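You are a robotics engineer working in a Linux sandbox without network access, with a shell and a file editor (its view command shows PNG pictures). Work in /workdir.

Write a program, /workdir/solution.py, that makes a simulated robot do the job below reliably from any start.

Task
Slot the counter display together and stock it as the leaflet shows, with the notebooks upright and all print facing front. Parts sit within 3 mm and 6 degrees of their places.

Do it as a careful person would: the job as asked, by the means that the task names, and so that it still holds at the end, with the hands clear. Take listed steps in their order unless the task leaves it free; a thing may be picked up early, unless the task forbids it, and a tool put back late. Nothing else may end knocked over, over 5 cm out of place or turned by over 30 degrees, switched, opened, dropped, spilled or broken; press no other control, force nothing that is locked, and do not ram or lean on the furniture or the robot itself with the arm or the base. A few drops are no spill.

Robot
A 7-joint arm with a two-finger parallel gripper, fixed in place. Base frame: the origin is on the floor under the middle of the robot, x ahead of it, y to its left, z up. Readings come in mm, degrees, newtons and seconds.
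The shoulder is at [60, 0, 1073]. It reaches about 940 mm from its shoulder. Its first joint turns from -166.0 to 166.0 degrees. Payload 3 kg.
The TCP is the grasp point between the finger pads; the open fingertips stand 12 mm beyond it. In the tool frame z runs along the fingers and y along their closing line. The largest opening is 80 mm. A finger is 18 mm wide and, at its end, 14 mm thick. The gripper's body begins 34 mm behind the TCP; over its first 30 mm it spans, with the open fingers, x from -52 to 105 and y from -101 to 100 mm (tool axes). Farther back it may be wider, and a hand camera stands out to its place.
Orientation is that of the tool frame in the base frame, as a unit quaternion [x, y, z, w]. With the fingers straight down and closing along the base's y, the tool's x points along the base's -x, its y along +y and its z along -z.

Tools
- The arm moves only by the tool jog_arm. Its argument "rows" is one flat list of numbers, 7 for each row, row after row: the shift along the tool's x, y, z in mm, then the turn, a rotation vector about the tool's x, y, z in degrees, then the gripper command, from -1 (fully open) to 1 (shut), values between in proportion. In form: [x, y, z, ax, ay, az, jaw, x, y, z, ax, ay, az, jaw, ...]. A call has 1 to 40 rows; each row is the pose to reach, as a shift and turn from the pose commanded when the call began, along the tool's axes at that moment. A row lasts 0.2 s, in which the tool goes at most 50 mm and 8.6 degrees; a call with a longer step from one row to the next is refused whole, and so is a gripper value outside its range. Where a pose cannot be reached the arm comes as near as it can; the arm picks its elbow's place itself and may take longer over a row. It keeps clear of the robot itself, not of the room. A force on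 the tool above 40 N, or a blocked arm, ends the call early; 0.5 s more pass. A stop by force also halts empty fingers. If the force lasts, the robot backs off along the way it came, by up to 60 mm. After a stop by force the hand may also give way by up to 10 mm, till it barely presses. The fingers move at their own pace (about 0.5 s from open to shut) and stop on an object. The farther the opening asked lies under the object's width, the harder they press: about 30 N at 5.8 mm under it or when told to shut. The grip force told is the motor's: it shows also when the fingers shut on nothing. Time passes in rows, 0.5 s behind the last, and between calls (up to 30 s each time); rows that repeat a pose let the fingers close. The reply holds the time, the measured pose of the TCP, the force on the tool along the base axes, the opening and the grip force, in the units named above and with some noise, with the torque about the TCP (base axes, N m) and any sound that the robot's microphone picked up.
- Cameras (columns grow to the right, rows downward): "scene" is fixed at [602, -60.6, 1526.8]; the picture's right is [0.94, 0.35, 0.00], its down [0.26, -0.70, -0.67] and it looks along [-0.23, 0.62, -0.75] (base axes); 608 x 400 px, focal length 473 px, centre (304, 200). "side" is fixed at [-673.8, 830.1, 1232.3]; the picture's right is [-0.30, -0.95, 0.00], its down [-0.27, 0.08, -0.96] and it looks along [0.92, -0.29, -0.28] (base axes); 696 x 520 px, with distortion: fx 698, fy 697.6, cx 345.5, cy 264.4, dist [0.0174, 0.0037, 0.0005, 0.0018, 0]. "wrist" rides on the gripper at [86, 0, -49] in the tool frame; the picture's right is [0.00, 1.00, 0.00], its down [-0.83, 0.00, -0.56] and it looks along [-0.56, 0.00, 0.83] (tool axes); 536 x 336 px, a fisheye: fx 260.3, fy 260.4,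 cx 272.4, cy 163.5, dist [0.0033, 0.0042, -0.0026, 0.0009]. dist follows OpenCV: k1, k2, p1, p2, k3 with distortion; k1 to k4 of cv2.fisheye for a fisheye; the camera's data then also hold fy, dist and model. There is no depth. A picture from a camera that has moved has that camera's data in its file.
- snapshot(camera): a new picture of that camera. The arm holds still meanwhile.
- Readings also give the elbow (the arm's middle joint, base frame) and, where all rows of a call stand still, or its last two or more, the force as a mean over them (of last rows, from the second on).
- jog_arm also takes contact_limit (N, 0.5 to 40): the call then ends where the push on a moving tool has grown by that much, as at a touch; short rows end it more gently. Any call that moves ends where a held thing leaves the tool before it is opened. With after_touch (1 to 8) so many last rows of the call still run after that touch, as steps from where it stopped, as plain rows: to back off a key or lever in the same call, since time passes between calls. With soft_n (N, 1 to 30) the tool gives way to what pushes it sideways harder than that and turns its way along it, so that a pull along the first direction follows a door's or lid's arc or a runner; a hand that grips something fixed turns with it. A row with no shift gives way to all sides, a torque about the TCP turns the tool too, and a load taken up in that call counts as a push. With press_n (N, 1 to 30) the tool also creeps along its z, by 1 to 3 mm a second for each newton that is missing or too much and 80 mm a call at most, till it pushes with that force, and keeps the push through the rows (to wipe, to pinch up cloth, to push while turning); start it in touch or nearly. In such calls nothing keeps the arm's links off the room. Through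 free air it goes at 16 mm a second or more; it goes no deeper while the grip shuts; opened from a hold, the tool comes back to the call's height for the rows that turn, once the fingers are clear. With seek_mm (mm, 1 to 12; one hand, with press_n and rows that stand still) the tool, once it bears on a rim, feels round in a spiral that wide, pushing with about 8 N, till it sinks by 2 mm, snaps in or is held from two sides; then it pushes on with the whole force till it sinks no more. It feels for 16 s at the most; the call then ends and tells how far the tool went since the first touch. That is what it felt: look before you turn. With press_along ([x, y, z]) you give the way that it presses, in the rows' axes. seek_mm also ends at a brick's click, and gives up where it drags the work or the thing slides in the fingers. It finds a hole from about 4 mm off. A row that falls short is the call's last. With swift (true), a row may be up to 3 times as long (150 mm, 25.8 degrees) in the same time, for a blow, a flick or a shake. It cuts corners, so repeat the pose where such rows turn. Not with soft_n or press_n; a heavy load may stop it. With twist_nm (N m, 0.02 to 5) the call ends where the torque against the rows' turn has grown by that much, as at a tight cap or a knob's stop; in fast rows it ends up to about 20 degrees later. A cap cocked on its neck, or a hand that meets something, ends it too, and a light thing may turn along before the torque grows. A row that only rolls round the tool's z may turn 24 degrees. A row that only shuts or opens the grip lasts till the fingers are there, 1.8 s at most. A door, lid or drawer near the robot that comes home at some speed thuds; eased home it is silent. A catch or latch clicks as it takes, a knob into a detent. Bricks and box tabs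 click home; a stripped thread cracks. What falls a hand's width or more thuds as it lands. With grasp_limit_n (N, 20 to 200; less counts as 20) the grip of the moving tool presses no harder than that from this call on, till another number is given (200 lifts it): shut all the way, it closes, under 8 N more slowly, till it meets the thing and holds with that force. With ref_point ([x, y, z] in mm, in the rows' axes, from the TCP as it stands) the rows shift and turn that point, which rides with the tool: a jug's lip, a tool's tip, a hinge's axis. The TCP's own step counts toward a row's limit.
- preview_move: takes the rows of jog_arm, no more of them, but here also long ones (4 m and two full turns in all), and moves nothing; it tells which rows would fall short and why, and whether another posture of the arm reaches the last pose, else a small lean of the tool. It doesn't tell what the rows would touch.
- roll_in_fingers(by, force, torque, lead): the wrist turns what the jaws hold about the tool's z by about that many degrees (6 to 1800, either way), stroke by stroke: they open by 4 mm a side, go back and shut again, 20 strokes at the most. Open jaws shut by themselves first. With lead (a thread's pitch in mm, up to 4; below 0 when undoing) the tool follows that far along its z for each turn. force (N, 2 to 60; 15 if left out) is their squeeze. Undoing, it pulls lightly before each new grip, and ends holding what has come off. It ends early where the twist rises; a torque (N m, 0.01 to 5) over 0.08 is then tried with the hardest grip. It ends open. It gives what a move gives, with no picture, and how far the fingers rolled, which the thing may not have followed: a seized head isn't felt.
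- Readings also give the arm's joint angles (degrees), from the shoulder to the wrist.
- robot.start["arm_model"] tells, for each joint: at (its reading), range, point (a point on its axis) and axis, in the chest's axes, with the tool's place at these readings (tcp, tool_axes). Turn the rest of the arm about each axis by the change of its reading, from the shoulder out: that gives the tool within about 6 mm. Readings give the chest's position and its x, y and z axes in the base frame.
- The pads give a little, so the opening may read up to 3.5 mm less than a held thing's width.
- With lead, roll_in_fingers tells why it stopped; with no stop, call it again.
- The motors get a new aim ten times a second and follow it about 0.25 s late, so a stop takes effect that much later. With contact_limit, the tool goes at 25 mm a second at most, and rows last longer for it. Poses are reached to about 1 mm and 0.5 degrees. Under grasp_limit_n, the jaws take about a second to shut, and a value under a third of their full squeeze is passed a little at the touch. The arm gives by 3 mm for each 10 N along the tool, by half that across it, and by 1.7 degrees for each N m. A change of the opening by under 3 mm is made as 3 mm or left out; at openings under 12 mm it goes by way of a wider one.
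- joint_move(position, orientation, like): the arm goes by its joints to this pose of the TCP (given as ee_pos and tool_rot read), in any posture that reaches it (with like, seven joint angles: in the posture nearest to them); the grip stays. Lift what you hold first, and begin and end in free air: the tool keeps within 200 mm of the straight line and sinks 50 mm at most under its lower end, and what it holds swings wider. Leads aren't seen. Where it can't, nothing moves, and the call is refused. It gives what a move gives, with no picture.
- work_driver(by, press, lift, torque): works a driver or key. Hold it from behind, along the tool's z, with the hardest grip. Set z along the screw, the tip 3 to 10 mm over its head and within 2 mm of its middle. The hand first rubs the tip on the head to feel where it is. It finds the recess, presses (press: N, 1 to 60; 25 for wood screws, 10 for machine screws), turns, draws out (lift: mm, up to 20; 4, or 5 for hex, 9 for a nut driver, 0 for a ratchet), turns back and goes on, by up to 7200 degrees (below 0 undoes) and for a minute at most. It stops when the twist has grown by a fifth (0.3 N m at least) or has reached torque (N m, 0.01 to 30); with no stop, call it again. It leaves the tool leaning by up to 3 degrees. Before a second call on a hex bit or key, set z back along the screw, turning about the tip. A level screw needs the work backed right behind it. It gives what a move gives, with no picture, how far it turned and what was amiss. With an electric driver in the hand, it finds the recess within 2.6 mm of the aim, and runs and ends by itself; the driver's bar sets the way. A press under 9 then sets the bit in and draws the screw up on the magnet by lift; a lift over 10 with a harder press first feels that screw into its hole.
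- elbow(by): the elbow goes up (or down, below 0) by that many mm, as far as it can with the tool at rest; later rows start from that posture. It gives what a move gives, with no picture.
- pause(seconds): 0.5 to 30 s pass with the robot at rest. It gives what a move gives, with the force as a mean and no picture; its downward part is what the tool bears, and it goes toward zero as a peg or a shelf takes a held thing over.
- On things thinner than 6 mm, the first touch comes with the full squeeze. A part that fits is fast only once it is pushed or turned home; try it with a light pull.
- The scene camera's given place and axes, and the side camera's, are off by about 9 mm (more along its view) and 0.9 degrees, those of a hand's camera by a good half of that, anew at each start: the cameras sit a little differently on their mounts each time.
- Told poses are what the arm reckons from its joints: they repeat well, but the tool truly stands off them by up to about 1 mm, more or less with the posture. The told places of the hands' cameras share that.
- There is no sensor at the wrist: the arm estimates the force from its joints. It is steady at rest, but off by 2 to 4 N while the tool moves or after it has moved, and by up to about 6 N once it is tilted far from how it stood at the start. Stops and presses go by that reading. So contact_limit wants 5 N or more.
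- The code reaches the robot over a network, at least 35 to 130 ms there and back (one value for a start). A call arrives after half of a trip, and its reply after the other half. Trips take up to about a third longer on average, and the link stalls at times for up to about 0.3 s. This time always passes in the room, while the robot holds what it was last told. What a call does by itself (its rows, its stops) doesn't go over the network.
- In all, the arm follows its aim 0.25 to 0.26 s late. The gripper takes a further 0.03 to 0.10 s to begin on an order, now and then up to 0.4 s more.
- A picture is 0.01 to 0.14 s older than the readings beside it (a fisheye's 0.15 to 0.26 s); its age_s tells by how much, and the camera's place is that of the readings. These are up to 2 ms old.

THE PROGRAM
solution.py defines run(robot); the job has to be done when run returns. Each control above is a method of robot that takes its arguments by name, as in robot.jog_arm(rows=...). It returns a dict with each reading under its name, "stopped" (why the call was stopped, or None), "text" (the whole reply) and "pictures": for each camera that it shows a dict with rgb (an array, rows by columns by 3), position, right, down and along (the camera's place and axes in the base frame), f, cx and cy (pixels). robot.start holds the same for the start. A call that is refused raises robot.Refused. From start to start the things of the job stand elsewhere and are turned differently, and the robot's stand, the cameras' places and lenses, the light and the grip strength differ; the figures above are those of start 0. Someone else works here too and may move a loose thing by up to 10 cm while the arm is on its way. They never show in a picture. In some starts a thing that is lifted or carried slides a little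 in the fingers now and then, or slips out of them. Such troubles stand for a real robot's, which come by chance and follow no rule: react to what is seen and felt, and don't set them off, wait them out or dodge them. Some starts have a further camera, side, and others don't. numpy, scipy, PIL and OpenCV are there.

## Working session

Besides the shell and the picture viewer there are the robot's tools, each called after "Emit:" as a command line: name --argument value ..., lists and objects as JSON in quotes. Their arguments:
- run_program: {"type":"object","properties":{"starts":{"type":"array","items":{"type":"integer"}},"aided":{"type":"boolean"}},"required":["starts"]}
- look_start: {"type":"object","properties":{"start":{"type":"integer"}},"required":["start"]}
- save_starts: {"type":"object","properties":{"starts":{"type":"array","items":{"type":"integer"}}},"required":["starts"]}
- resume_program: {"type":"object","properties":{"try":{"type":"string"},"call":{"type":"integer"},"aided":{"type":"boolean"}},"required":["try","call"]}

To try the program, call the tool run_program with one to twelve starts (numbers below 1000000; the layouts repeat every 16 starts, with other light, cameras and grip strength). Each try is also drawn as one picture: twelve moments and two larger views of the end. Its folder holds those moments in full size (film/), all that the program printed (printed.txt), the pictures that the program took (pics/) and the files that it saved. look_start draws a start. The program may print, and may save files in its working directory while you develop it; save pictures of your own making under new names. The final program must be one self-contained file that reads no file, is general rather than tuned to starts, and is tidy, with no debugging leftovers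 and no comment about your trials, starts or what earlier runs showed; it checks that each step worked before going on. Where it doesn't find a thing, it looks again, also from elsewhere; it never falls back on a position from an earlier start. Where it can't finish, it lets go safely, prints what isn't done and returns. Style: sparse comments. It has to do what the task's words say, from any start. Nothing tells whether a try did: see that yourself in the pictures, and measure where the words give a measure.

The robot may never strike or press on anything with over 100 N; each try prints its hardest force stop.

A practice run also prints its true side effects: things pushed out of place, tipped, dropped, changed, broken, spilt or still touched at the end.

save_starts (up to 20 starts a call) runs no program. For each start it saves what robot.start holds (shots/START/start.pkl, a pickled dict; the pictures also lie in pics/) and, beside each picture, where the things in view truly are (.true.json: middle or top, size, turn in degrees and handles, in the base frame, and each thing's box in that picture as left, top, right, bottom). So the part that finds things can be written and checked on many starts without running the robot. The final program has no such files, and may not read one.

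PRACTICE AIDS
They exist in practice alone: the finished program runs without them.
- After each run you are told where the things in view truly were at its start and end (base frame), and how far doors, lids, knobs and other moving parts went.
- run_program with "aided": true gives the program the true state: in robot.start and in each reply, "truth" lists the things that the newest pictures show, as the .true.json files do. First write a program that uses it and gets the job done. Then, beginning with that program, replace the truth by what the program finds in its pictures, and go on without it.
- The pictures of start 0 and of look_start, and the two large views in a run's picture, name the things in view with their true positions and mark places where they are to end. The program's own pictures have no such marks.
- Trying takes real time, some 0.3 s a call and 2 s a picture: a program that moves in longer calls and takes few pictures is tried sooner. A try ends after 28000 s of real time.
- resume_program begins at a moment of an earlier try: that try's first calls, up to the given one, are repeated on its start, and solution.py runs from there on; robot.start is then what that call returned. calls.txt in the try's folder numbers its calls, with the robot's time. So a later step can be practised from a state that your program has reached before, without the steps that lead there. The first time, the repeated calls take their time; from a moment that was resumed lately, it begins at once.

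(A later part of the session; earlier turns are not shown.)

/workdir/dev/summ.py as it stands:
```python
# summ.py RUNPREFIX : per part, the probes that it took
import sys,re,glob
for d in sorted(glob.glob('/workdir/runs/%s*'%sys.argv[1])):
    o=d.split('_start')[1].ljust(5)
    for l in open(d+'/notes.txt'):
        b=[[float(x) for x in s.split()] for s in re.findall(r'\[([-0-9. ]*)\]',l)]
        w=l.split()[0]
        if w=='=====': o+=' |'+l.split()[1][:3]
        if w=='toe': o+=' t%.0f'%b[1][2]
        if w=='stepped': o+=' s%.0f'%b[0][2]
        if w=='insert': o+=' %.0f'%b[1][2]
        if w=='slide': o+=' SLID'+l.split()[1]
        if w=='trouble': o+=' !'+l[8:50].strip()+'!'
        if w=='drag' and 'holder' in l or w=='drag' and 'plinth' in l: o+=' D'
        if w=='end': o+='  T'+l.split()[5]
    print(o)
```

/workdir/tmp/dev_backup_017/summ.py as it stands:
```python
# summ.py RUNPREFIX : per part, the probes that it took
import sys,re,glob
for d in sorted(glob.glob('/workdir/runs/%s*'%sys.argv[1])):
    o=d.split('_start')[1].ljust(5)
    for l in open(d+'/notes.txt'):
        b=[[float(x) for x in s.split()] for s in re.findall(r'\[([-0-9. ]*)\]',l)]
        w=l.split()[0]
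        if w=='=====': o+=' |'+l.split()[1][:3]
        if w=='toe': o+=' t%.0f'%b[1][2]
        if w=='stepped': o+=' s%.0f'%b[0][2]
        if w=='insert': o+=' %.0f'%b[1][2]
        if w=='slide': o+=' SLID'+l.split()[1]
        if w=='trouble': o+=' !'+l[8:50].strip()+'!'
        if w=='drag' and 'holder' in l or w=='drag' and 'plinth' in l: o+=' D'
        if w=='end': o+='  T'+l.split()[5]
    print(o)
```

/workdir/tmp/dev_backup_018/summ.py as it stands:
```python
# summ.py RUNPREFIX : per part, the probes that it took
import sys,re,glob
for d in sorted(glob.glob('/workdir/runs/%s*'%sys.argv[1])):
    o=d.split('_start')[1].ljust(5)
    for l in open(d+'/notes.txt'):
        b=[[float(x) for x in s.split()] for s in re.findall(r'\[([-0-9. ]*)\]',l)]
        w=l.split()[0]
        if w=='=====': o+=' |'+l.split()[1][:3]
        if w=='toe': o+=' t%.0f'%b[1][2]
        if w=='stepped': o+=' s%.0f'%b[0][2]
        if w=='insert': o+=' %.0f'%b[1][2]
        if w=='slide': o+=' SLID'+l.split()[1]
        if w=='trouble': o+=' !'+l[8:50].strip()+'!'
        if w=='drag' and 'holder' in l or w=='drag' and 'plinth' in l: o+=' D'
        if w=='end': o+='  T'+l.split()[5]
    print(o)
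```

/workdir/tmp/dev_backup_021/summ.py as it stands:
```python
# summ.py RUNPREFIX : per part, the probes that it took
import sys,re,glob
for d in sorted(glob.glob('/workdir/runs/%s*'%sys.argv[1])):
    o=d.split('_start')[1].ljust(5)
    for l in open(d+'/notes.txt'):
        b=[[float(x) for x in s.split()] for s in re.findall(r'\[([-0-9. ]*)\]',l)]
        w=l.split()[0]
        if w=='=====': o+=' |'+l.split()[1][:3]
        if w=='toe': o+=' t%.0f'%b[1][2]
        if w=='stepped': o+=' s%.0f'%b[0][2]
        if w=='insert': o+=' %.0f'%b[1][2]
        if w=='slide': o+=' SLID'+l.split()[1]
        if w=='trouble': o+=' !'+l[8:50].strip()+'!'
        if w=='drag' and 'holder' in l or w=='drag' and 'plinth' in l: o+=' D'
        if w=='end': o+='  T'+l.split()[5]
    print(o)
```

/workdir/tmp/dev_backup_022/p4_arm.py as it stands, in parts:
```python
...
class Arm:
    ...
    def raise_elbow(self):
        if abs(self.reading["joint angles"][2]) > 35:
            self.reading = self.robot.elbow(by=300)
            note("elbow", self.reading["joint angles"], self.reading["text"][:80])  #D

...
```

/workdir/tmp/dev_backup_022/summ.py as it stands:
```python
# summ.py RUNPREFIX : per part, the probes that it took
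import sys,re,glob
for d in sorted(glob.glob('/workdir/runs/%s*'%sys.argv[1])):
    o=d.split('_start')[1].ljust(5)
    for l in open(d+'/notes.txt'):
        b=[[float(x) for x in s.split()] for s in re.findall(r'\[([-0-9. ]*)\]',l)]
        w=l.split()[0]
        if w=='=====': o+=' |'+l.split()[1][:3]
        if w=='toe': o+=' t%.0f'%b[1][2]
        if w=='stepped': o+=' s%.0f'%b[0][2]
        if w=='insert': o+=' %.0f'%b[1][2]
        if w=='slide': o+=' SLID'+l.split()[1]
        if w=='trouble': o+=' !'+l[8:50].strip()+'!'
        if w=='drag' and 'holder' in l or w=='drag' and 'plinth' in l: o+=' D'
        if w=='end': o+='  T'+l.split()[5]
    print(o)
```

Emit:
run_program --starts '[100,101,102,103,104,105,106,107,108,109,110,111]' --aided true

```text
start 100: the program ran to its end; ended at 732 s after 317 calls; force stops 0; side effects: none; picture: runs/034_start100/film.png
truly, at the start (base frame, mm): display plinth middle [352.0, 520.0, 766.0], turned -138.0 degrees; side board middle [506.0, 305.0, 807.0], turned -53.0 degrees; side board middle [576.0, 213.0, 807.0], turned -53.0 degrees; low cross board middle [83.0, 663.0, 772.0], turned -50.0 degrees; medium cross board middle [125.0, 698.0, 785.0], turned -50.0 degrees; tall cross board middle [171.0, 736.0, 798.0], turned -50.0 degrees; divider middle [585.0, 292.0, 800.0], turned -53.0 degrees; display notebook middle [719.0, 322.0, 811.0], turned -53.0 degrees; display notebook middle [599.0, 374.0, 811.0], turned -53.0 degrees; display notebook middle [668.0, 283.0, 811.0], turned -53.0 degrees; display notebook middle [651.0, 413.0, 811.0], turned -53.0 degrees; header sign middle [219.0, 776.0, 870.0], turned -50.0 degrees
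truly, at the end (base frame, mm): display plinth middle [386.0, 479.0, 766.0], turned -136.0 degrees; side board middle [442.0, 551.0, 807.0], turned -46.0 degrees; side board middle [312.0, 427.0, 807.0], turned -46.0 degrees; low cross board middle [365.0, 501.0, 786.0], turned 44.0 degrees; medium cross board middle [377.0, 489.0, 799.0], turned -136.0 degrees; tall cross board middle [389.0, 477.0, 812.0], turned -136.0 degrees; divider middle [377.0, 489.0, 834.0], turned -46.0 degrees; display notebook middle [404.0, 526.0, 825.0], turned -136.0 degrees; display notebook middle [338.0, 463.0, 825.0], turned -136.0 degrees; display notebook middle [416.0, 514.0, 855.0], turned -136.0 degrees; display notebook middle [350.0, 451.0, 855.0], turned -136.0 degrees; header sign middle [404.0, 461.0, 870.0], turned -136.0 degrees; board holder middle [160.0, 695.0, 760.0], turned -50.0 degrees; book holder middle [613.0, 313.0, 752.0], turned -53.0 degrees
tall cross board trouble moved? plinth
header end 317 calls 67 pictures 731.70 s; real 1114.79 cpu 56.64

start 101: the program ran to its end; ended at 974 s after 415 calls; force stops 1, the hardest at 40 N; side effects: none; picture: runs/034_start101/film.png
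truly, at the start (base frame, mm): display plinth middle [433.0, 454.0, 766.0], turned -129.0 degrees; side board middle [475.0, 166.0, 807.0], turned -45.0 degrees; side board middle [557.0, 84.0, 807.0], turned -45.0 degrees; low cross board middle [155.0, 600.0, 772.0], turned -9.0 degrees; medium cross board middle [164.0, 655.0, 785.0], turned -9.0 degrees; tall cross board middle [173.0, 714.0, 798.0], turned -9.0 degrees; divider middle [555.0, 164.0, 800.0], turned -45.0 degrees; display notebook middle [683.0, 212.0, 811.0], turned -45.0 degrees; display notebook middle [556.0, 246.0, 811.0], turned -45.0 degrees; display notebook middle [637.0, 166.0, 811.0], turned -45.0 degrees; display notebook middle [602.0, 293.0, 811.0], turned -45.0 degrees; header sign middle [182.0, 775.0, 870.0], turned -9.0 degrees; book holder middle [579.0, 189.0, 752.0], turned -45.0 degrees
truly, at the end (base frame, mm): display plinth middle [433.0, 454.0, 766.0], turned -129.0 degrees; side board middle [480.0, 532.0, 807.0], turned -39.0 degrees; side board middle [365.0, 393.0, 807.0], turned -39.0 degrees; low cross board middle [409.0, 473.0, 786.0], turned -129.0 degrees; medium cross board middle [423.0, 462.0, 799.0], turned -129.0 degrees; tall cross board middle [436.0, 451.0, 812.0], turned -130.0 degrees; divider middle [422.0, 462.0, 835.0], turned -39.0 degrees; display notebook middle [444.0, 503.0, 825.0], turned -130.0 degrees; display notebook middle [387.0, 433.0, 825.0], turned -130.0 degrees; display notebook middle [457.0, 492.0, 855.0], turned -129.0 degrees; display notebook middle [401.0, 422.0, 855.0], turned -129.0 degrees; header sign middle [456.0, 435.0, 870.0], turned -130.0 degrees; leaflet middle [598.0, 735.0, 873.0], turned -47.0 degrees
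header trouble the header does not go in
header plan ready board holder [-0.00 -0.00 1.00]
header end 415 calls 76 pictures 973.90 s; real 1437.17 cpu 62.95

start 102: the program ran to its end; ended at 814 s after 357 calls; force stops 0; side effects: none; picture: runs/034_start102/film.png
truly, at the start (base frame, mm): display plinth middle [435.0, 553.0, 766.0], turned -97.0 degrees; side board middle [528.0, 344.0, 807.0], turned -40.0 degrees; side board middle [617.0, 270.0, 807.0], turned -40.0 degrees; low cross board middle [184.0, 687.0, 772.0], turned -29.0 degrees; medium cross board middle [211.0, 735.0, 785.0], turned -29.0 degrees; tall cross board middle [240.0, 788.0, 798.0], turned -29.0 degrees; divider middle [607.0, 349.0, 800.0], turned -40.0 degrees; display notebook middle [731.0, 409.0, 811.0], turned -40.0 degrees; display notebook middle [602.0, 432.0, 811.0], turned -40.0 degrees; display notebook middle [690.0, 359.0, 811.0], turned -40.0 degrees; display notebook middle [644.0, 482.0, 811.0], turned -40.0 degrees; header sign middle [269.0, 842.0, 870.0], turned -29.0 degrees; book holder middle [630.0, 376.0, 752.0], turned -40.0 degrees
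truly, at the end (base frame, mm): display plinth middle [421.0, 532.0, 766.0], turned -97.0 degrees; side board middle [419.0, 623.0, 807.0], turned -7.0 degrees; side board middle [397.0, 445.0, 807.0], turned -7.0 degrees; low cross board middle [391.0, 536.0, 786.0], turned -97.0 degrees; medium cross board middle [408.0, 534.0, 799.0], turned -97.0 degrees; tall cross board middle [425.0, 532.0, 812.0], turned -97.0 degrees; divider middle [408.0, 534.0, 834.0], turned -7.0 degrees; display notebook middle [405.0, 579.0, 825.0], turned -97.0 degrees; display notebook middle [394.0, 490.0, 825.0], turned -97.0 degrees; display notebook middle [422.0, 577.0, 855.0], turned -97.0 degrees; display notebook middle [411.0, 487.0, 855.0], turned -97.0 degrees; header sign middle [450.0, 528.0, 870.0], turned -97.0 degrees; board holder middle [228.0, 766.0, 760.0], turned -28.0 degrees
header end 357 calls 70 pictures 813.90 s; real 1280.19 cpu 64.65

start 103: the program ran to its end; ended at 791 s after 343 calls; force stops 0; side effects: none; picture: runs/034_start103/film.png
truly, at the start (base frame, mm): display plinth middle [448.0, 466.0, 766.0], turned 36.0 degrees; side board middle [541.0, 271.0, 807.0], turned -30.0 degrees; side board middle [642.0, 214.0, 807.0], turned -30.0 degrees; low cross board middle [159.0, 683.0, 772.0], turned -70.0 degrees; medium cross board middle [211.0, 702.0, 785.0], turned -70.0 degrees; tall cross board middle [267.0, 723.0, 798.0], turned -70.0 degrees; divider middle [619.0, 290.0, 800.0], turned -30.0 degrees; display notebook middle [730.0, 371.0, 811.0], turned -30.0 degrees; display notebook middle [599.0, 370.0, 811.0], turned -30.0 degrees; display notebook middle [698.0, 314.0, 811.0], turned -30.0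 degrees; display notebook middle [631.0, 427.0, 811.0], turned -30.0 degrees; header sign middle [325.0, 744.0, 870.0], turned -70.0 degrees
truly, at the end (base frame, mm): display plinth middle [447.0, 464.0, 766.0], turned 36.0 degrees; side board middle [382.0, 400.0, 807.0], turned 126.0 degrees; side board middle [528.0, 506.0, 807.0], turned 126.0 degrees; low cross board middle [465.0, 439.0, 786.0], turned -144.0 degrees; medium cross board middle [455.0, 453.0, 799.0], turned 36.0 degrees; tall cross board middle [445.0, 467.0, 812.0], turned 36.0 degrees; divider middle [455.0, 453.0, 834.0], turned 126.0 degrees; display notebook middle [423.0, 420.0, 825.0], turned 36.0 degrees; display notebook middle [496.0, 473.0, 825.0], turned 36.0 degrees; display notebook middle [414.0, 433.0, 855.0], turned 36.0 degrees; display notebook middle [487.0, 487.0, 855.0], turned 36.0 degrees; header sign middle [430.0, 488.0, 870.0], turned 36.0 degrees; board holder middle [245.0, 716.0, 760.0], turned -69.0 degrees
header end 343 calls 68 pictures 791.00 s; real 1240.83 cpu 65.14

start 104: the program ran to its end; ended at 814 s after 348 calls; force stops 0; side effects: none; picture: runs/034_start104/film.png
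truly, at the start (base frame, mm): display plinth middle [316.0, 533.0, 766.0], turned 51.0 degrees; side board middle [311.0, 296.0, 807.0], turned -45.0 degrees; side board middle [393.0, 214.0, 807.0], turned -45.0 degrees; low cross board middle [68.0, 645.0, 772.0], turned -37.0 degrees; medium cross board middle [101.0, 689.0, 785.0], turned -37.0 degrees; tall cross board middle [137.0, 737.0, 798.0], turned -37.0 degrees; divider middle [391.0, 294.0, 800.0], turned -45.0 degrees; display notebook middle [519.0, 342.0, 811.0], turned -45.0 degrees; display notebook middle [392.0, 376.0, 811.0], turned -45.0 degrees; display notebook middle [473.0, 296.0, 811.0], turned -45.0 degrees; display notebook middle [438.0, 423.0, 811.0], turned -45.0 degrees; header sign middle [174.0, 787.0, 870.0], turned -37.0 degrees; book holder middle [415.0, 319.0, 752.0], turned -45.0 degrees; board holder middle [122.0, 717.0, 760.0], turned -37.0 degrees
truly, at the end (base frame, mm): display plinth middle [316.0, 532.0, 766.0], turned 51.0 degrees; side board middle [270.0, 454.0, 807.0], turned 141.0 degrees; side board middle [382.0, 594.0, 807.0], turned 141.0 degrees; low cross board middle [339.0, 513.0, 786.0], turned 51.0 degrees; medium cross board middle [326.0, 524.0, 799.0], turned 51.0 degrees; tall cross board middle [313.0, 535.0, 812.0], turned 51.0 degrees; divider middle [326.0, 524.0, 834.0], turned 141.0 degrees; display notebook middle [304.0, 484.0, 825.0], turned 51.0 degrees; display notebook middle [361.0, 554.0, 825.0], turned 52.0 degrees; display notebook middle [292.0, 494.0, 855.0], turned 51.0 degrees; display notebook middle [348.0, 565.0, 855.0], turned 52.0 degrees; header sign middle [293.0, 551.0, 870.0], turned 51.0 degrees; board holder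 middle [122.0, 718.0, 760.0], turned -37.0 degrees
header end 348 calls 70 pictures 814.20 s; real 1212.68 cpu 84.44

start 105: the program ran to its end; ended at 1896 s after 765 calls; force stops 0; side effects: none; picture: runs/034_start105/film.png
truly, at the start (base frame, mm): display plinth middle [332.0, 398.0, 766.0], turned -148.0 degrees; side board middle [483.0, 264.0, 807.0], turned -75.0 degrees; side board middle [512.0, 152.0, 807.0], turned -75.0 degrees; low cross board middle [55.0, 584.0, 772.0], turned -55.0 degrees; medium cross board middle [100.0, 615.0, 785.0], turned -55.0 degrees; tall cross board middle [150.0, 649.0, 798.0], turned -55.0 degrees; divider middle [551.0, 222.0, 800.0], turned -75.0 degrees; display notebook middle [686.0, 198.0, 811.0], turned -75.0 degrees; display notebook middle [594.0, 292.0, 811.0], turned -75.0 degrees; display notebook middle [623.0, 182.0, 811.0], turned -75.0 degrees; display notebook middle [657.0, 308.0, 811.0], turned -75.0 degrees; header sign middle [200.0, 684.0, 870.0], turned -55.0 degrees; book holder middle [585.0, 230.0, 752.0], turned -75.0 degrees
truly, at the end (base frame, mm): display plinth middle [333.0, 398.0, 766.0], turned -148.0 degrees; side board middle [402.0, 458.0, 807.0], turned -58.0 degrees; side board middle [249.0, 362.0, 807.0], turned -58.0 degrees; low cross board middle [316.0, 424.0, 786.0], turned -148.0 degrees; medium cross board middle [325.0, 410.0, 799.0], turned -148.0 degrees; tall cross board middle [334.0, 395.0, 812.0], turned 32.0 degrees; divider middle [325.0, 410.0, 834.0], turned -58.0 degrees; display notebook middle [359.0, 441.0, 825.0], turned -148.0 degrees; display notebook middle [283.0, 393.0, 825.0], turned -148.0 degrees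; display notebook middle [368.0, 426.0, 855.0], turned -148.0 degrees; display notebook middle [292.0, 378.0, 855.0], turned -148.0 degrees; header sign middle [347.0, 375.0, 870.0], turned -148.0 degrees; leaflet middle [516.0, 724.0, 873.0], turned -35.0 degrees; board holder middle [117.0, 660.0, 760.0], turned -55.0 degrees
low cross board trouble the low cross board has slipped out of the fingers
low cross board plan ready board holder [0.00 0.00 1.00]
low cross board trouble the low cross board has slipped out of the fingers
low cross board plan slide [-0.00 0.98 -0.18] [28.75 554.00 747.02] [0.00 14.20 24.00 69.28 -69.28 69.28]
low cross board plan slide [-0.00 1.00 -0.00] [14.08 562.49 742.00] [0.00 14.20 24.00 69.28 -69.28 69.28]
low cross board trouble the low cross board is not where it was
low cross board plan slide [-0.00 1.00 -0.00] [14.11 562.67 742.00] [0.00 14.20 24.00 69.28 -69.28 69.28]
low cross board plan scoop [0.00 1.00 0.00] [-43.46 524.58 742.00] 
low cross board trouble the low cross board is not where it was
low cross board plan scoop [0.00 1.00 0.00] [-43.73 524.85 742.00] 
low cross board plan ready None [0.00 0.00 1.00]
low cross board slide 1.00 3.20
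medium cross board trouble the medium cross board has slipped out of the fingers
medium cross board plan slide [-0.00 1.00 -0.00] [72.52 589.81 766.46] [0.00 14.20 37.00 69.28 -69.28 69.28]
medium cross board plan regrasp [0.00 1.00 -0.00] [103.85 545.63 766.52] [76.08 6.20 37.00 90.00 0.00 0.00]
medium cross board plan scoop [0.00 1.00 0.00] [-41.13 529.85 742.00] 
medium cross board plan ready None [-0.00 -0.00 1.00]
medium cross board slide 0.73 3.40
divider slide 19.05 3.20
divider trouble the divider has slid in the fingers
divider trouble the divider does not go in
divider plan ready book holder [0.00 -0.00 1.00]
header trouble the header does not go in
header plan ready board holder [-0.00 -0.00 1.00]
header end 765 calls 160 pictures 1896.40 s; real 2478.46 cpu 299.38

start 106: the program ran to its end; ended at 779 s after 326 calls; force stops 0; side effects: none; picture: runs/034_start106/film.png
truly, at the start (base frame, mm): display plinth middle [382.0, 419.0, 766.0], turned -154.0 degrees; side board middle [494.0, 173.0, 807.0], turned -32.0 degrees; side board middle [592.0, 112.0, 807.0], turned -32.0 degrees; low cross board middle [148.0, 597.0, 772.0], turned -52.0 degrees; medium cross board middle [192.0, 631.0, 785.0], turned -52.0 degrees; tall cross board middle [239.0, 669.0, 798.0], turned -52.0 degrees; divider middle [572.0, 189.0, 800.0], turned -32.0 degrees; display notebook middle [687.0, 264.0, 811.0], turned -32.0 degrees; display notebook middle [556.0, 270.0, 811.0], turned -32.0 degrees; display notebook middle [653.0, 209.0, 811.0], turned -32.0 degrees; display notebook middle [591.0, 325.0, 811.0], turned -32.0 degrees; header sign middle [287.0, 707.0, 870.0], turned -52.0 degrees; book holder middle [591.0, 219.0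, 752.0], turned -32.0 degrees; leaflet middle [677.0, 568.0, 873.0], turned -43.0 degrees
truly, at the end (base frame, mm): display plinth middle [406.0, 382.0, 766.0], turned -175.0 degrees; side board middle [495.0, 403.0, 807.0], turned -85.0 degrees; side board middle [316.0, 387.0, 807.0], turned -85.0 degrees; low cross board middle [404.0, 412.0, 786.0], turned 5.0 degrees; medium cross board middle [406.0, 395.0, 799.0], turned 5.0 degrees; tall cross board middle [407.0, 378.0, 812.0], turned 5.0 degrees; divider middle [406.0, 395.0, 834.0], turned -85.0 degrees; display notebook middle [450.0, 406.0, 825.0], turned -175.0 degrees; display notebook middle [359.0, 399.0, 825.0], turned -175.0 degrees; display notebook middle [451.0, 390.0, 855.0], turned -175.0 degrees; display notebook middle [361.0, 382.0, 855.0], turned -175.0 degrees; header sign middle [408.0, 353.0, 870.0], turned -175.0 degrees; board holder middle [220.0, 652.0, 760.0], turned -52.0 degrees
tall cross board trouble moved? plinth
header end 326 calls 69 pictures 778.90 s; real 1213.94 cpu 120.84

start 107: the program ran to its end; ended at 811 s after 348 calls; force stops 0; side effects: none; picture: runs/034_start107/film.png
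truly, at the start (base frame, mm): display plinth middle [458.0, 564.0, 766.0], turned -127.0 degrees; side board middle [622.0, 299.0, 807.0], turned -63.0 degrees; side board middle [674.0, 195.0, 807.0], turned -63.0 degrees; low cross board middle [158.0, 629.0, 772.0], turned -33.0 degrees; medium cross board middle [188.0, 675.0, 785.0], turned -33.0 degrees; tall cross board middle [221.0, 725.0, 798.0], turned -33.0 degrees; divider middle [698.0, 271.0, 800.0], turned -63.0 degrees; display notebook middle [835.0, 276.0, 811.0], turned -63.0 degrees; display notebook middle [726.0, 349.0, 811.0], turned -63.0 degrees; display notebook middle [777.0, 247.0, 811.0], turned -63.0 degrees; display notebook middle [784.0, 378.0, 811.0], turned -63.0 degrees; header sign middle [255.0, 777.0, 870.0], turned -33.0 degrees; board holder middle [207.0, 704.0, 760.0], turned -33.0 degrees
truly, at the end (base frame, mm): display plinth middle [419.0, 509.0, 766.0], turned -127.0 degrees; side board middle [462.0, 588.0, 807.0], turned -37.0 degrees; side board middle [353.0, 445.0, 807.0], turned -37.0 degrees; low cross board middle [394.0, 526.0, 786.0], turned 53.0 degrees; medium cross board middle [408.0, 516.0, 799.0], turned 53.0 degrees; tall cross board middle [421.0, 506.0, 812.0], turned 53.0 degrees; divider middle [408.0, 516.0, 834.0], turned -37.0 degrees; display notebook middle [428.0, 558.0, 825.0], turned -128.0 degrees; display notebook middle [374.0, 486.0, 825.0], turned -127.0 degrees; display notebook middle [442.0, 546.0, 855.0], turned -128.0 degrees; display notebook middle [387.0, 475.0, 855.0], turned -127.0 degrees; header sign middle [438.0, 494.0, 870.0], turned -127.0 degrees; book holder middle [729.0, 288.0, 752.0], turned -63.0 degrees
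header end 348 calls 72 pictures 810.80 s; real 1216.02 cpu 103.04

start 108: the program ran to its end; ended at 894 s after 357 calls; force stops 0; side effects: none; picture: runs/034_start108/film.png
truly, at the start (base frame, mm): display plinth middle [557.0, 563.0, 766.0], turned 135.0 degrees; side board middle [595.0, 185.0, 807.0], turned -33.0 degrees; side board middle [692.0, 122.0, 807.0], turned -33.0 degrees; low cross board middle [229.0, 640.0, 772.0], turned -57.0 degrees; medium cross board middle [276.0, 670.0, 785.0], turned -57.0 degrees; tall cross board middle [326.0, 702.0, 798.0], turned -57.0 degrees; divider middle [673.0, 200.0, 800.0], turned -33.0 degrees; display notebook middle [790.0, 273.0, 811.0], turned -33.0 degrees; display notebook middle [659.0, 281.0, 811.0], turned -33.0 degrees; display notebook middle [754.0, 219.0, 811.0], turned -33.0 degrees; display notebook middle [694.0, 335.0, 811.0], turned -33.0 degrees; header sign middle [378.0, 735.0, 870.0], turned -57.0 degrees; board holder middle [305.0, 689.0, 760.0], turned -57.0 degrees
truly, at the end (base frame, mm): display plinth middle [521.0, 453.0, 766.0], turned 138.0 degrees; side board middle [596.0, 403.0, 807.0], turned -133.0 degrees; side board middle [463.0, 524.0, 807.0], turned -133.0 degrees; low cross board middle [541.0, 476.0, 786.0], turned 138.0 degrees; medium cross board middle [530.0, 463.0, 799.0], turned 138.0 degrees; tall cross board middle [518.0, 451.0, 812.0], turned -42.0 degrees; divider middle [530.0, 464.0, 834.0], turned -133.0 degrees; display notebook middle [569.0, 439.0, 825.0], turned 137.0 degrees; display notebook middle [502.0, 500.0, 825.0], turned 137.0 degrees; display notebook middle [558.0, 426.0, 855.0], turned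 138.0 degrees; display notebook middle [490.0, 488.0, 855.0], turned 138.0 degrees; header sign middle [504.0, 435.0, 870.0], turned 138.0 degrees; board holder middle [304.0, 689.0, 760.0], turned -58.0 degrees
tall cross board trouble moved? plinth
header end 357 calls 72 pictures 893.70 s; real 1324.86 cpu 112.83

start 109: the program ran to its end; ended at 876 s after 354 calls; force stops 0; side effects: none; picture: runs/034_start109/film.png
truly, at the start (base frame, mm): display plinth middle [374.0, 469.0, 766.0], turned 132.0 degrees; side board middle [546.0, 205.0, 807.0], turned -14.0 degrees; side board middle [659.0, 177.0, 807.0], turned -14.0 degrees; low cross board middle [106.0, 691.0, 772.0], turned -55.0 degrees; medium cross board middle [151.0, 722.0, 785.0], turned -55.0 degrees; tall cross board middle [200.0, 756.0, 798.0], turned -55.0 degrees; divider middle [616.0, 245.0, 800.0], turned -14.0 degrees; display notebook middle [701.0, 352.0, 811.0], turned -14.0 degrees; display notebook middle [575.0, 317.0, 811.0], turned -14.0 degrees; display notebook middle [685.0, 289.0, 811.0], turned -14.0 degrees; display notebook middle [590.0, 380.0, 811.0], turned -14.0 degrees; header sign middle [251.0, 791.0, 870.0], turned -55.0 degrees; board holder middle [180.0, 742.0, 760.0], turned -55.0 degrees
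truly, at the end (base frame, mm): display plinth middle [374.0, 469.0, 766.0], turned 131.0 degrees; side board middle [444.0, 410.0, 807.0], turned -139.0 degrees; side board middle [324.0, 545.0, 807.0], turned -139.0 degrees; low cross board middle [397.0, 489.0, 786.0], turned 131.0 degrees; medium cross board middle [384.0, 477.0, 799.0], turned 131.0 degrees; tall cross board middle [371.0, 466.0, 812.0], turned -49.0 degrees; divider middle [384.0, 477.0, 834.0], turned -139.0 degrees; display notebook middle [420.0, 448.0, 825.0], turned 131.0 degrees; display notebook middle [361.0, 515.0, 825.0], turned 131.0 degrees; display notebook middle [407.0, 438.0, 855.0], turned 131.0 degrees; display notebook middle [348.0, 505.0, 855.0], turned 131.0 degrees; header sign middle [355.0, 452.0, 870.0], turned 131.0 degrees; board holder middle [180.0, 743.0, 760.0], turned -55.0 degrees
header end 354 calls 70 pictures 876.40 s; real 1316.65 cpu 112.96

start 110: the program ran to its end; ended at 955 s after 416 calls; force stops 0; side effects: none; picture: runs/034_start110/film.png
truly, at the start (base frame, mm): display plinth middle [323.0, 447.0, 766.0], turned -139.0 degrees; side board middle [404.0, 233.0, 807.0], turned -34.0 degrees; side board middle [500.0, 168.0, 807.0], turned -34.0 degrees; low cross board middle [124.0, 641.0, 772.0], turned -50.0 degrees; medium cross board middle [166.0, 676.0, 785.0], turned -50.0 degrees; tall cross board middle [212.0, 715.0, 798.0], turned -50.0 degrees; divider middle [483.0, 246.0, 800.0], turned -34.0 degrees; display notebook middle [600.0, 317.0, 811.0], turned -34.0 degrees; display notebook middle [469.0, 328.0, 811.0], turned -34.0 degrees; display notebook middle [563.0, 264.0, 811.0], turned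 -34.0 degrees; display notebook middle [506.0, 381.0, 811.0], turned -34.0 degrees; header sign middle [259.0, 754.0, 870.0], turned -50.0 degrees; book holder middle [502.0, 275.0, 752.0], turned -34.0 degrees
truly, at the end (base frame, mm): display plinth middle [344.0, 421.0, 766.0], turned -154.0 degrees; side board middle [420.0, 472.0, 807.0], turned -64.0 degrees; side board middle [258.0, 393.0, 807.0], turned -64.0 degrees; low cross board middle [331.0, 448.0, 786.0], turned 26.0 degrees; medium cross board middle [338.0, 433.0, 799.0], turned 26.0 degrees; tall cross board middle [346.0, 417.0, 812.0], turned 26.0 degrees; divider middle [339.0, 433.0, 834.0], turned -64.0 degrees; display notebook middle [375.0, 460.0, 825.0], turned -154.0 degrees; display notebook middle [294.0, 420.0, 825.0], turned -154.0 degrees; display notebook middle [383.0, 444.0, 855.0], turned -154.0 degrees; display notebook middle [302.0, 406.0, 855.0], turned -154.0 degrees; header sign middle [355.0, 399.0, 870.0], turned -154.0 degrees; board holder middle [192.0, 699.0, 760.0], turned -51.0 degrees
side board trouble the side board does not go in
side board plan ready book holder [-0.00 -0.00 1.00]
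tall cross board trouble moved? plinth
header end 416 calls 80 pictures 954.60 s; real 1432.40 cpu 77.87

start 111: the program ran to its end; ended at 1236 s after 564 calls; force stops 0; side effects: none; picture: runs/034_start111/film.png
truly, at the start (base frame, mm): display plinth middle [347.0, 524.0, 766.0], turned -139.0 degrees; side board middle [395.0, 344.0, 807.0], turned -57.0 degrees; side board middle [459.0, 247.0, 807.0], turned -57.0 degrees; low cross board middle [73.0, 724.0, 772.0], turned -42.0 degrees; medium cross board middle [110.0, 765.0, 785.0], turned -42.0 degrees; tall cross board middle [150.0, 810.0, 798.0], turned -42.0 degrees; divider middle [473.0, 326.0, 800.0], turned -57.0 degrees; display notebook middle [609.0, 347.0, 811.0], turned -57.0 degrees; display notebook middle [492.0, 406.0, 811.0], turned -57.0 degrees; display notebook middle [554.0, 311.0, 811.0], turned -57.0 degrees; display notebook middle [546.0, 442.0, 811.0], turned -57.0 degrees; header sign middle [191.0, 855.0, 870.0], turned -42.0 degrees; book holder middle [502.0, 345.0, 752.0], turned -57.0 degrees
truly, at the end (base frame, mm): display plinth middle [346.0, 524.0, 766.0], turned -139.0 degrees; side board middle [405.0, 592.0, 807.0], turned -49.0 degrees; side board middle [269.0, 473.0, 807.0], turned -49.0 degrees; low cross board middle [327.0, 546.0, 786.0], turned -139.0 degrees; medium cross board middle [338.0, 533.0, 799.0], turned -139.0 degrees; tall cross board middle [349.0, 520.0, 812.0], turned -139.0 degrees; divider middle [338.0, 533.0, 834.0], turned -49.0 degrees; display notebook middle [365.0, 570.0, 825.0], turned -139.0 degrees; display notebook middle [298.0, 511.0, 825.0], turned -139.0 degrees; display notebook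 middle [376.0, 557.0, 855.0], turned -139.0 degrees; display notebook middle [309.0, 498.0, 855.0], turned -139.0 degrees; header sign middle [362.0, 505.0, 870.0], turned -139.0 degrees; board holder middle [135.0, 790.0, 760.0], turned -42.0 degrees
side board slide 18.69 4.00
side board trouble the side board has slid in the fingers
side board trouble the side board does not go in
side board trouble the side board does not go in
side board trouble the side board does not go in
side board trouble the side board does not go in
side board trouble the side board does not go in
side board plan ready book holder [-0.00 -0.00 1.00]
header end 564 calls 88 pictures 1236.10 s; real 2198.42 cpu 74.40
```

```bash
cd /workdir/dev; cp -r /workdir/dev /workdir/tmp/dev_backup_034; python summ.py 034 | cut -c1-900
```

```text
Traceback (most recent call last):
  File "/workdir/dev/summ.py", line 7, in <module>
    w=l.split()[0]
      ~~~~~~~~~^^^
IndexError: list index out of range
```

```bash
cd /workdir/dev; sed -i 's/w=l.split()\[0\]/w=(l.split() or [""])[0]/' summ.py; sed -i 's/, self.reading\["text"\]\[:80\])  #D/)  #D/' p4_arm.py; python summ.py 034 | sed 's/the //g; s/cross board/cb/g' | cut -c1-1000
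```

```text
100   |sid t7 0 |sid t5 1 |low s35 0 |med s61 0 |tal D !moved? plinth! 2 |div -0 |gre -0 |red 0 |blu 0 |bla 0 |hea 15 15 1  T731.70
101   |sid t7 0 |sid t5 1 |low s35 -0 |med s60 1 |tal 1 |div -0 |gre 0 |red 1 |blu 0 |bla -0 |hea D 14 14 14 14 14 14 14 14 14 14 14 14 14 14 14 14 14 14 14 14 14 14 14 14 13 14 14 !header does not go in! |hea 32 32 32 32 -0 1  T973.90
102   |sid D t7 1 |sid t14 t7 0 |low s34 0 |med s60 0 |tal 1 |div 16 16 16 16 16 15 16 16 16 -1 |gre -0 |red 0 |blu -0 |bla -0 |hea D 1 D  T813.90
103   |sid t6 1 |sid t5 0 |low s34 1 |med s60 0 |tal D 1 |div 1 |gre -1 |red -0 |blu -0 |bla -0 |hea 14 14 14 15 14 14 14 0 D  T791.00
104   |sid t6 0 |sid t6 1 |low s34 -0 |med s60 0 |tal D 2 |div 16 16 0 |gre 1 |red -0 |blu -1 |bla -1 |hea D 1 D  T814.20
105   |sid t7 1 |sid t5 1 |low !low cb has slipped out of the! |low !low cb has slipped out of the! |low !low cb is not where it was! |low !low cb is not where it was! |low SLID1.00 s35 -1 |med !medium cb has slipped out of! |med SLID0.73 s60 -1 |tal D 2 |div SLID19.05 !divider has slid in fingers! |div t16 t16 t15 t15 t15 t15 t14 !divider does not go in! |div t9 -1 0 |gre -1 |red 0 |blu -1 |bla -1 |hea 15 15 15 15 15 15 15 14 15 15 15 15 15 15 15 15 16 15 15 15 15 15 15 15 15 15 15 !header does not go in! |hea 32 0 1  T1896.40
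106   |sid t7 0 |sid t6 0 |low s34 0 |med s59 0 |tal D !moved? plinth! 1 |div 0 |gre 0 |red 0 |blu -0 |bla 0 |hea 0 D  T778.90
107   |sid D t7 0 |sid t6 0 |low s35 0 |med s60 0 |tal 0 |div 1 |gre 0 |red D 0 |blu 1 |bla 0 |hea D 1 D  T810.80
108   |sid t4 1 |sid D t7 1 |low s34 0 |med s59 -0 |tal D !moved? plinth! 20 20 2 |div 1 |gre -0 |red -0 |blu -0 |bla 0 |hea 1 D  T893.70
109   |sid t10 t14 t13 t5 -0 |sid t7 1 |low s34 -0 |med s61 0 |tal D 1 |div 1 |gre 0 |red 0 |blu -0 |bla 0 |hea D 1 D  T876.40
110   |sid t7 -0 |sid t14 t14 t11 t15 t14 t15 t14 !side board does not go in! |sid t8 0 t14 t5 0 |low s35 21 0 |med s61 1 |tal D !moved? plinth! 20 21 0 |div 16 -0 |gre 0 |red 0 |blu -0 |bla 0 |hea 1 D  T954.60
111   |sid t6 -0 |sid SLID18.69 !side board has slid in fingers! |sid t18 t19 t19 t19 t19 t19 t19 !side board does not go in! |sid t20 t20 t20 t20 t18 t20 t19 !side board does not go in! |sid t19 t19 t19 t19 t19 t19 t19 !side board does not go in! |sid t18 t18 t18 t18 t18 t18 t18 !side board does not go in! |sid t18 t18 t17 t18 t15 t18 t17 !side board does not go in! |sid t17 t18 t18 t18 t9 2 t6 0 |low s35 -1 |med s59 -0 |tal 1 |div -1 |gre -0 |red -1 |blu -0 |bla -0 |hea D 1 D  T1236.10
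```

```bash
cd /workdir/runs; f(){ awk -v a="$2" '$0 ~ "^===== " a {c++} c>=1' $1/notes.txt | grep -E "^(=====|look|taken|hover|insert|toe|slide|TRUTH|seated|stop .*above|trouble|choose|part|drag)" | cut -c1-150; }; f 034_start101 header | awk '!/^insert/ || (n++ <4)' | head -50; echo; f 034_start105 header | awk '!/^insert/ || (n++ <3)' | head -40
```

```text
===== header 636.80
choose header -99 5
choose header 13.88 0
choose header 13.88 0
drag board holder [-3.93 -24.69] [0.00 -90.00 23.00 180.00 -0.00 0.00] 10.00
look 59 call 279 t 652.90 [155.83 600.18 1075.62]
TRUTH 59 low cross board off [0.90 -1.00 0.00] tilt 1; tall cross board off [0.90 -0.20 0.00] tilt 0; divider off [-0.90 -1.10 0.50] tilt 0; black not
look 60 call 281 t 656.70 [155.09 601.67 802.29]
drag True [0.40 -0.60 -0.90] 20.90
choose header 13.89 0
look 61 call 291 t 674.30 [177.34 742.78 1074.34]
look 62 call 293 t 676.50 [179.27 743.76 1011.32]
part [-0.15 0.09 0.22 1.01 -0.14 0.19]
taken [-1.11 0.97 0.65 0.17 0.22 -0.02] 41.30 [76.30 43.30 6.80 70.40 -5.00 65.50 -87.90]
look 63 call 300 t 693.40 [461.05 431.26 1160.11]
look 64 call 302 t 696.40 [461.39 430.45 1021.41]
TRUTH 64 black notebook off [1.30 -0.10 0.50] tilt 0
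hover [0.18 9.74 56.78 -0.00 0.12 -0.18]
insert [-0.00 0.00] [-0.17 -0.67 13.78] [-0.00 0.12 -0.18] [-1.00 0.10 0.60]
insert [2.50 0.00] [2.35 0.51 13.78] [-0.00 0.12 -0.18] [-1.00 -0.60 -0.50]
insert [-2.50 0.00] [-2.00 -0.49 13.78] [-0.00 0.12 -0.18] [1.50 -2.40 0.60]
insert [5.00 0.00] [4.80 0.06 13.68] [-0.00 0.12 -0.18] [-0.10 -1.50 0.20]
trouble the header does not go in
===== header 856.90
look 65 call 362 t 864.00 [174.23 706.77 1162.21]
look 66 call 364 t 866.90 [180.46 756.94 1038.47]
hover [-0.90 11.26 73.86 0.20 -0.11 0.49]
look 67 call 382 t 909.70 [97.35 755.36 1045.07]
look 68 call 385 t 914.50 [168.67 676.68 1044.84]
look 69 call 388 t 919.30 [262.78 729.04 1044.14]
look 70 call 391 t 924.10 [190.37 779.05 1045.23]
choose header 14.60 0
look 71 call 395 t 930.90 [177.57 737.94 1074.88]
look 72 call 397 t 933.10 [178.76 746.14 1011.37]
part [-0.10 -0.95 0.64 -0.09 -0.03 0.22]
taken [-0.40 1.73 0.37 0.47 0.07 -0.20] 40.90 [69.70 45.50 17.40 67.90 -13.30 68.10 -84.30]
look 73 call 404 t 950.20 [462.67 431.63 1163.55]
look 74 call 406 t 953.30 [462.50 431.10 1019.78]
hover [-1.72 10.33 55.47 0.09 0.32 -0.13]
look 75 call 414 t 972.00 [410.69 471.76 1042.82]
seated [-1.87 0.59 -1.02 -0.05 0.50 0.11] 0.90

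===== header 1581.20
choose header 13.86 0
look 145 call 647 t 1591.00 [183.12 706.55 1074.61]
TRUTH 145 black notebook off [1.40 -1.80 3.10] tilt 0
look 146 call 649 t 1593.40 [184.48 706.38 1010.81]
part [-0.18 0.36 0.73 0.99 0.03 0.09]
taken [-0.61 -0.81 -0.30 -0.12 0.16 0.02] 43.80 [69.30 36.50 14.20 82.80 -10.10 61.20 -39.60]
look 147 call 656 t 1610.50 [354.18 368.11 1159.88]
look 148 call 658 t 1613.60 [353.72 367.23 1019.17]
TRUTH 148 black notebook off [1.10 -0.30 -0.50] tilt 0
hover [-0.83 11.24 55.48 0.15 0.02 0.33]
insert [-0.00 0.00] [-0.12 -0.56 14.58] [0.15 0.02 0.33] [-2.40 1.50 1.00]
insert [2.50 0.00] [2.43 0.67 14.88] [0.15 0.02 0.33] [-1.30 0.40 0.50]
insert [-2.50 0.00] [-2.51 -0.23 14.78] [0.15 0.02 0.33] [-2.60 -0.40 1.20]
trouble the header does not go in
===== header 1778.00
look 149 call 718 t 1784.50 [192.99 704.12 1160.07]
look 150 call 720 t 1787.20 [194.77 714.55 1038.02]
hover [0.06 11.09 74.33 0.23 0.18 -0.32]
look 151 call 731 t 1816.90 [104.47 718.83 1045.34]
look 152 call 734 t 1821.80 [175.10 638.07 1044.60]
look 153 call 737 t 1826.90 [271.51 689.65 1045.11]
look 154 call 741 t 1832.80 [204.79 768.90 1043.87]
choose header 14.53 0
look 155 call 745 t 1851.60 [187.13 708.17 1075.43]
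look 156 call 747 t 1854.20 [186.10 707.95 1011.01]
part [-0.36 -0.17 0.66 0.16 -0.10 -0.03]
taken [0.03 0.22 -0.43 0.06 0.06 -0.11] 44.30 [69.70 37.10 13.60 81.60 -9.40 62.30 -40.00]
look 157 call 754 t 1871.70 [352.69 367.69 1160.07]
TRUTH 157 header off [1.30 -1.20 -1.50] tilt 0
look 158 call 756 t 1874.90 [353.49 368.67 1019.82]
TRUTH 158 tall cross board off [1.80 -1.30 -0.00] tilt 0
hover [-1.78 9.35 56.25 -0.03 -0.04 -0.12]
look 159 call 764 t 1894.40 [317.06 422.05 1043.10]
TRUTH 159 header off [0.30 -3.00 -0.00] tilt 1
seated [-1.91 0.48 -0.95 0.89 0.41 0.14] 0.83
```

```bash
cd /workdir/runs; grep -E "^(=====|look|taken|hover|insert|toe|slide|TRUTH|seated|trouble|part|stop)" 034_start111/notes.txt | sed 's/stopped in row \([0-9]*\): the force on the tool changed by as much as was asked; the commanded pose now lies on the row.s line, as far along as the tool got/r\1/' | awk '/^===== side/{c++} c>=2' | head -64 | cut -c1-150
```

```text
===== side board 97.30
look 12 call 47 t 105.00 [463.13 239.42 1074.93]
look 13 call 49 t 108.50 [463.42 239.58 885.19]
part [0.09 -0.02 -0.01 -0.18 0.03 -0.02]
taken [-0.35 0.01 -0.21 -0.07 -0.10 0.20] 37.10 [22.90 13.40 7.50 143.20 -4.70 23.70 -88.80]
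look 14 call 56 t 122.80 [273.00 466.64 920.39]
look 15 call 58 t 124.50 [273.21 466.64 891.89]
hover [-0.02 -5.29 56.09 0.10 0.05 0.03]
stop r19 [273.70 467.10 868.50] [0.70 1.10 2.40]
stop r4 [273.20 467.20 868.60] [0.30 0.80 1.50]
slide 18.69 4.00
trouble the side board has slid in the fingers
===== side board 135.50
look 16 call 66 t 140.00 [456.57 236.48 943.61]
look 17 call 68 t 141.80 [457.66 236.48 912.21]
hover [0.36 -6.15 57.71 -0.03 -0.07 -0.31]
stop r14 [451.40 233.10 871.30] [-0.90 1.60 -0.40]
toe [0 0] [0.26 0.42 17.80] [-0.90 1.60 -0.40]
stop r8 [446.30 228.30 870.20] [-0.60 1.50 0.20]
stop r9 [451.20 231.60 871.70] [-2.00 0.30 2.90]
toe [1.20 0] [1.54 1.91 18.54] [-2.00 0.30 2.90]
stop r9 [445.30 230.80 870.90] [-0.70 1.00 -0.10]
stop r10 [450.40 234.50 872.20] [-1.50 1.30 0.20]
toe [-1.20 0] [-1.14 2.44 18.97] [-1.50 1.30 0.20]
stop r6 [446.50 230.00 871.20] [-1.70 0.40 1.30]
stop r11 [452.50 234.10 872.60] [-0.90 -0.20 -0.70]
toe [0 1] [0.19 2.93 19.23] [-0.90 -0.20 -0.70]
stop r7 [445.10 229.60 871.00] [-2.30 0.40 1.50]
stop r9 [450.10 232.50 872.30] [-2.10 0.20 5.50]
toe [0 -1] [-0.31 1.44 19.17] [-2.10 0.20 5.50]
stop r7 [447.40 228.20 871.30] [-2.10 1.40 -0.40]
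stop r13 [454.60 232.40 872.70] [-0.20 0.70 -1.40]
toe [2.40 0.50] [2.72 2.54 19.17] [-0.20 0.70 -1.40]
stop r6 [444.40 231.60 871.10] [-1.20 0.30 0.60]
stop r11 [450.50 235.70 872.50] [-1.70 0.50 -0.20]
toe [-2.40 -0.50] [-2.16 1.93 19.10] [-1.70 0.50 -0.20]
trouble the side board does not go in
===== side board 209.00
look 18 call 102 t 211.50 [458.14 236.63 912.70]
TRUTH 18 side board off [-2.80 -0.50 -3.20] tilt 0
look 19 call 104 t 213.10 [458.37 235.21 912.73]
TRUTH 19 divider off [-2.30 1.60 -0.40] tilt 0; green notebook off [-4.40 1.90 -0.40] tilt 0; blue notebook off [-2.30 2.00 -0.70] tilt 0; black noteb
hover [1.33 -7.08 58.24 -0.04 0.01 -0.03]
stop r7 [446.30 230.00 871.30] [-1.40 0.60 0.30]
stop r11 [452.40 234.40 872.60] [-1.80 0.50 -1.60]
toe [0 0] [-0.31 2.29 19.66] [-1.80 0.50 -1.60]
stop r6 [447.70 229.30 871.40] [-1.30 0.40 -0.90]
stop r8 [451.60 231.30 872.40] [-1.20 0.00 0.90]
toe [1.20 0] [1.81 1.84 19.75] [-1.20 0.00 0.90]
stop r6 [445.60 232.10 871.50] [-0.40 0.20 0.00]
stop r11 [451.50 235.50 872.60] [-1.40 0.30 -0.40]
toe [-1.20 0] [-1.59 1.02 19.50] [-1.40 0.30 -0.40]
stop r6 [447.40 230.60 871.40] [-1.00 2.10 -0.70]
stop r11 [453.50 234.80 872.70] [0.50 1.30 -1.20]
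toe [0 1] [0.00 2.99 19.70] [0.50 1.30 -1.20]
stop r7 [445.50 230.10 871.10] [-1.10 0.00 0.50]
stop r9 [449.90 232.50 870.80] [-0.80 1.70 0.00]
toe [0 -1] [-0.32 -0.01 18.00] [-0.80 1.70 0.00]
stop r6 [447.80 228.80 871.50] [-0.90 0.80 0.70]
stop r11 [454.10 232.60 872.70] [-0.70 0.30 0.00]
toe [2.40 0.50] [1.93 2.62 19.76] [-0.70 0.30 0.00]
stop r7 [445.10 231.70 871.10] [-1.10 0.10 -0.90]
stop r9 [449.40 234.40 872.20] [-1.90 -0.20 3.20]
toe [-2.40 -0.50] [-1.96 1.23 19.48] [-1.90 -0.20 3.20]
```

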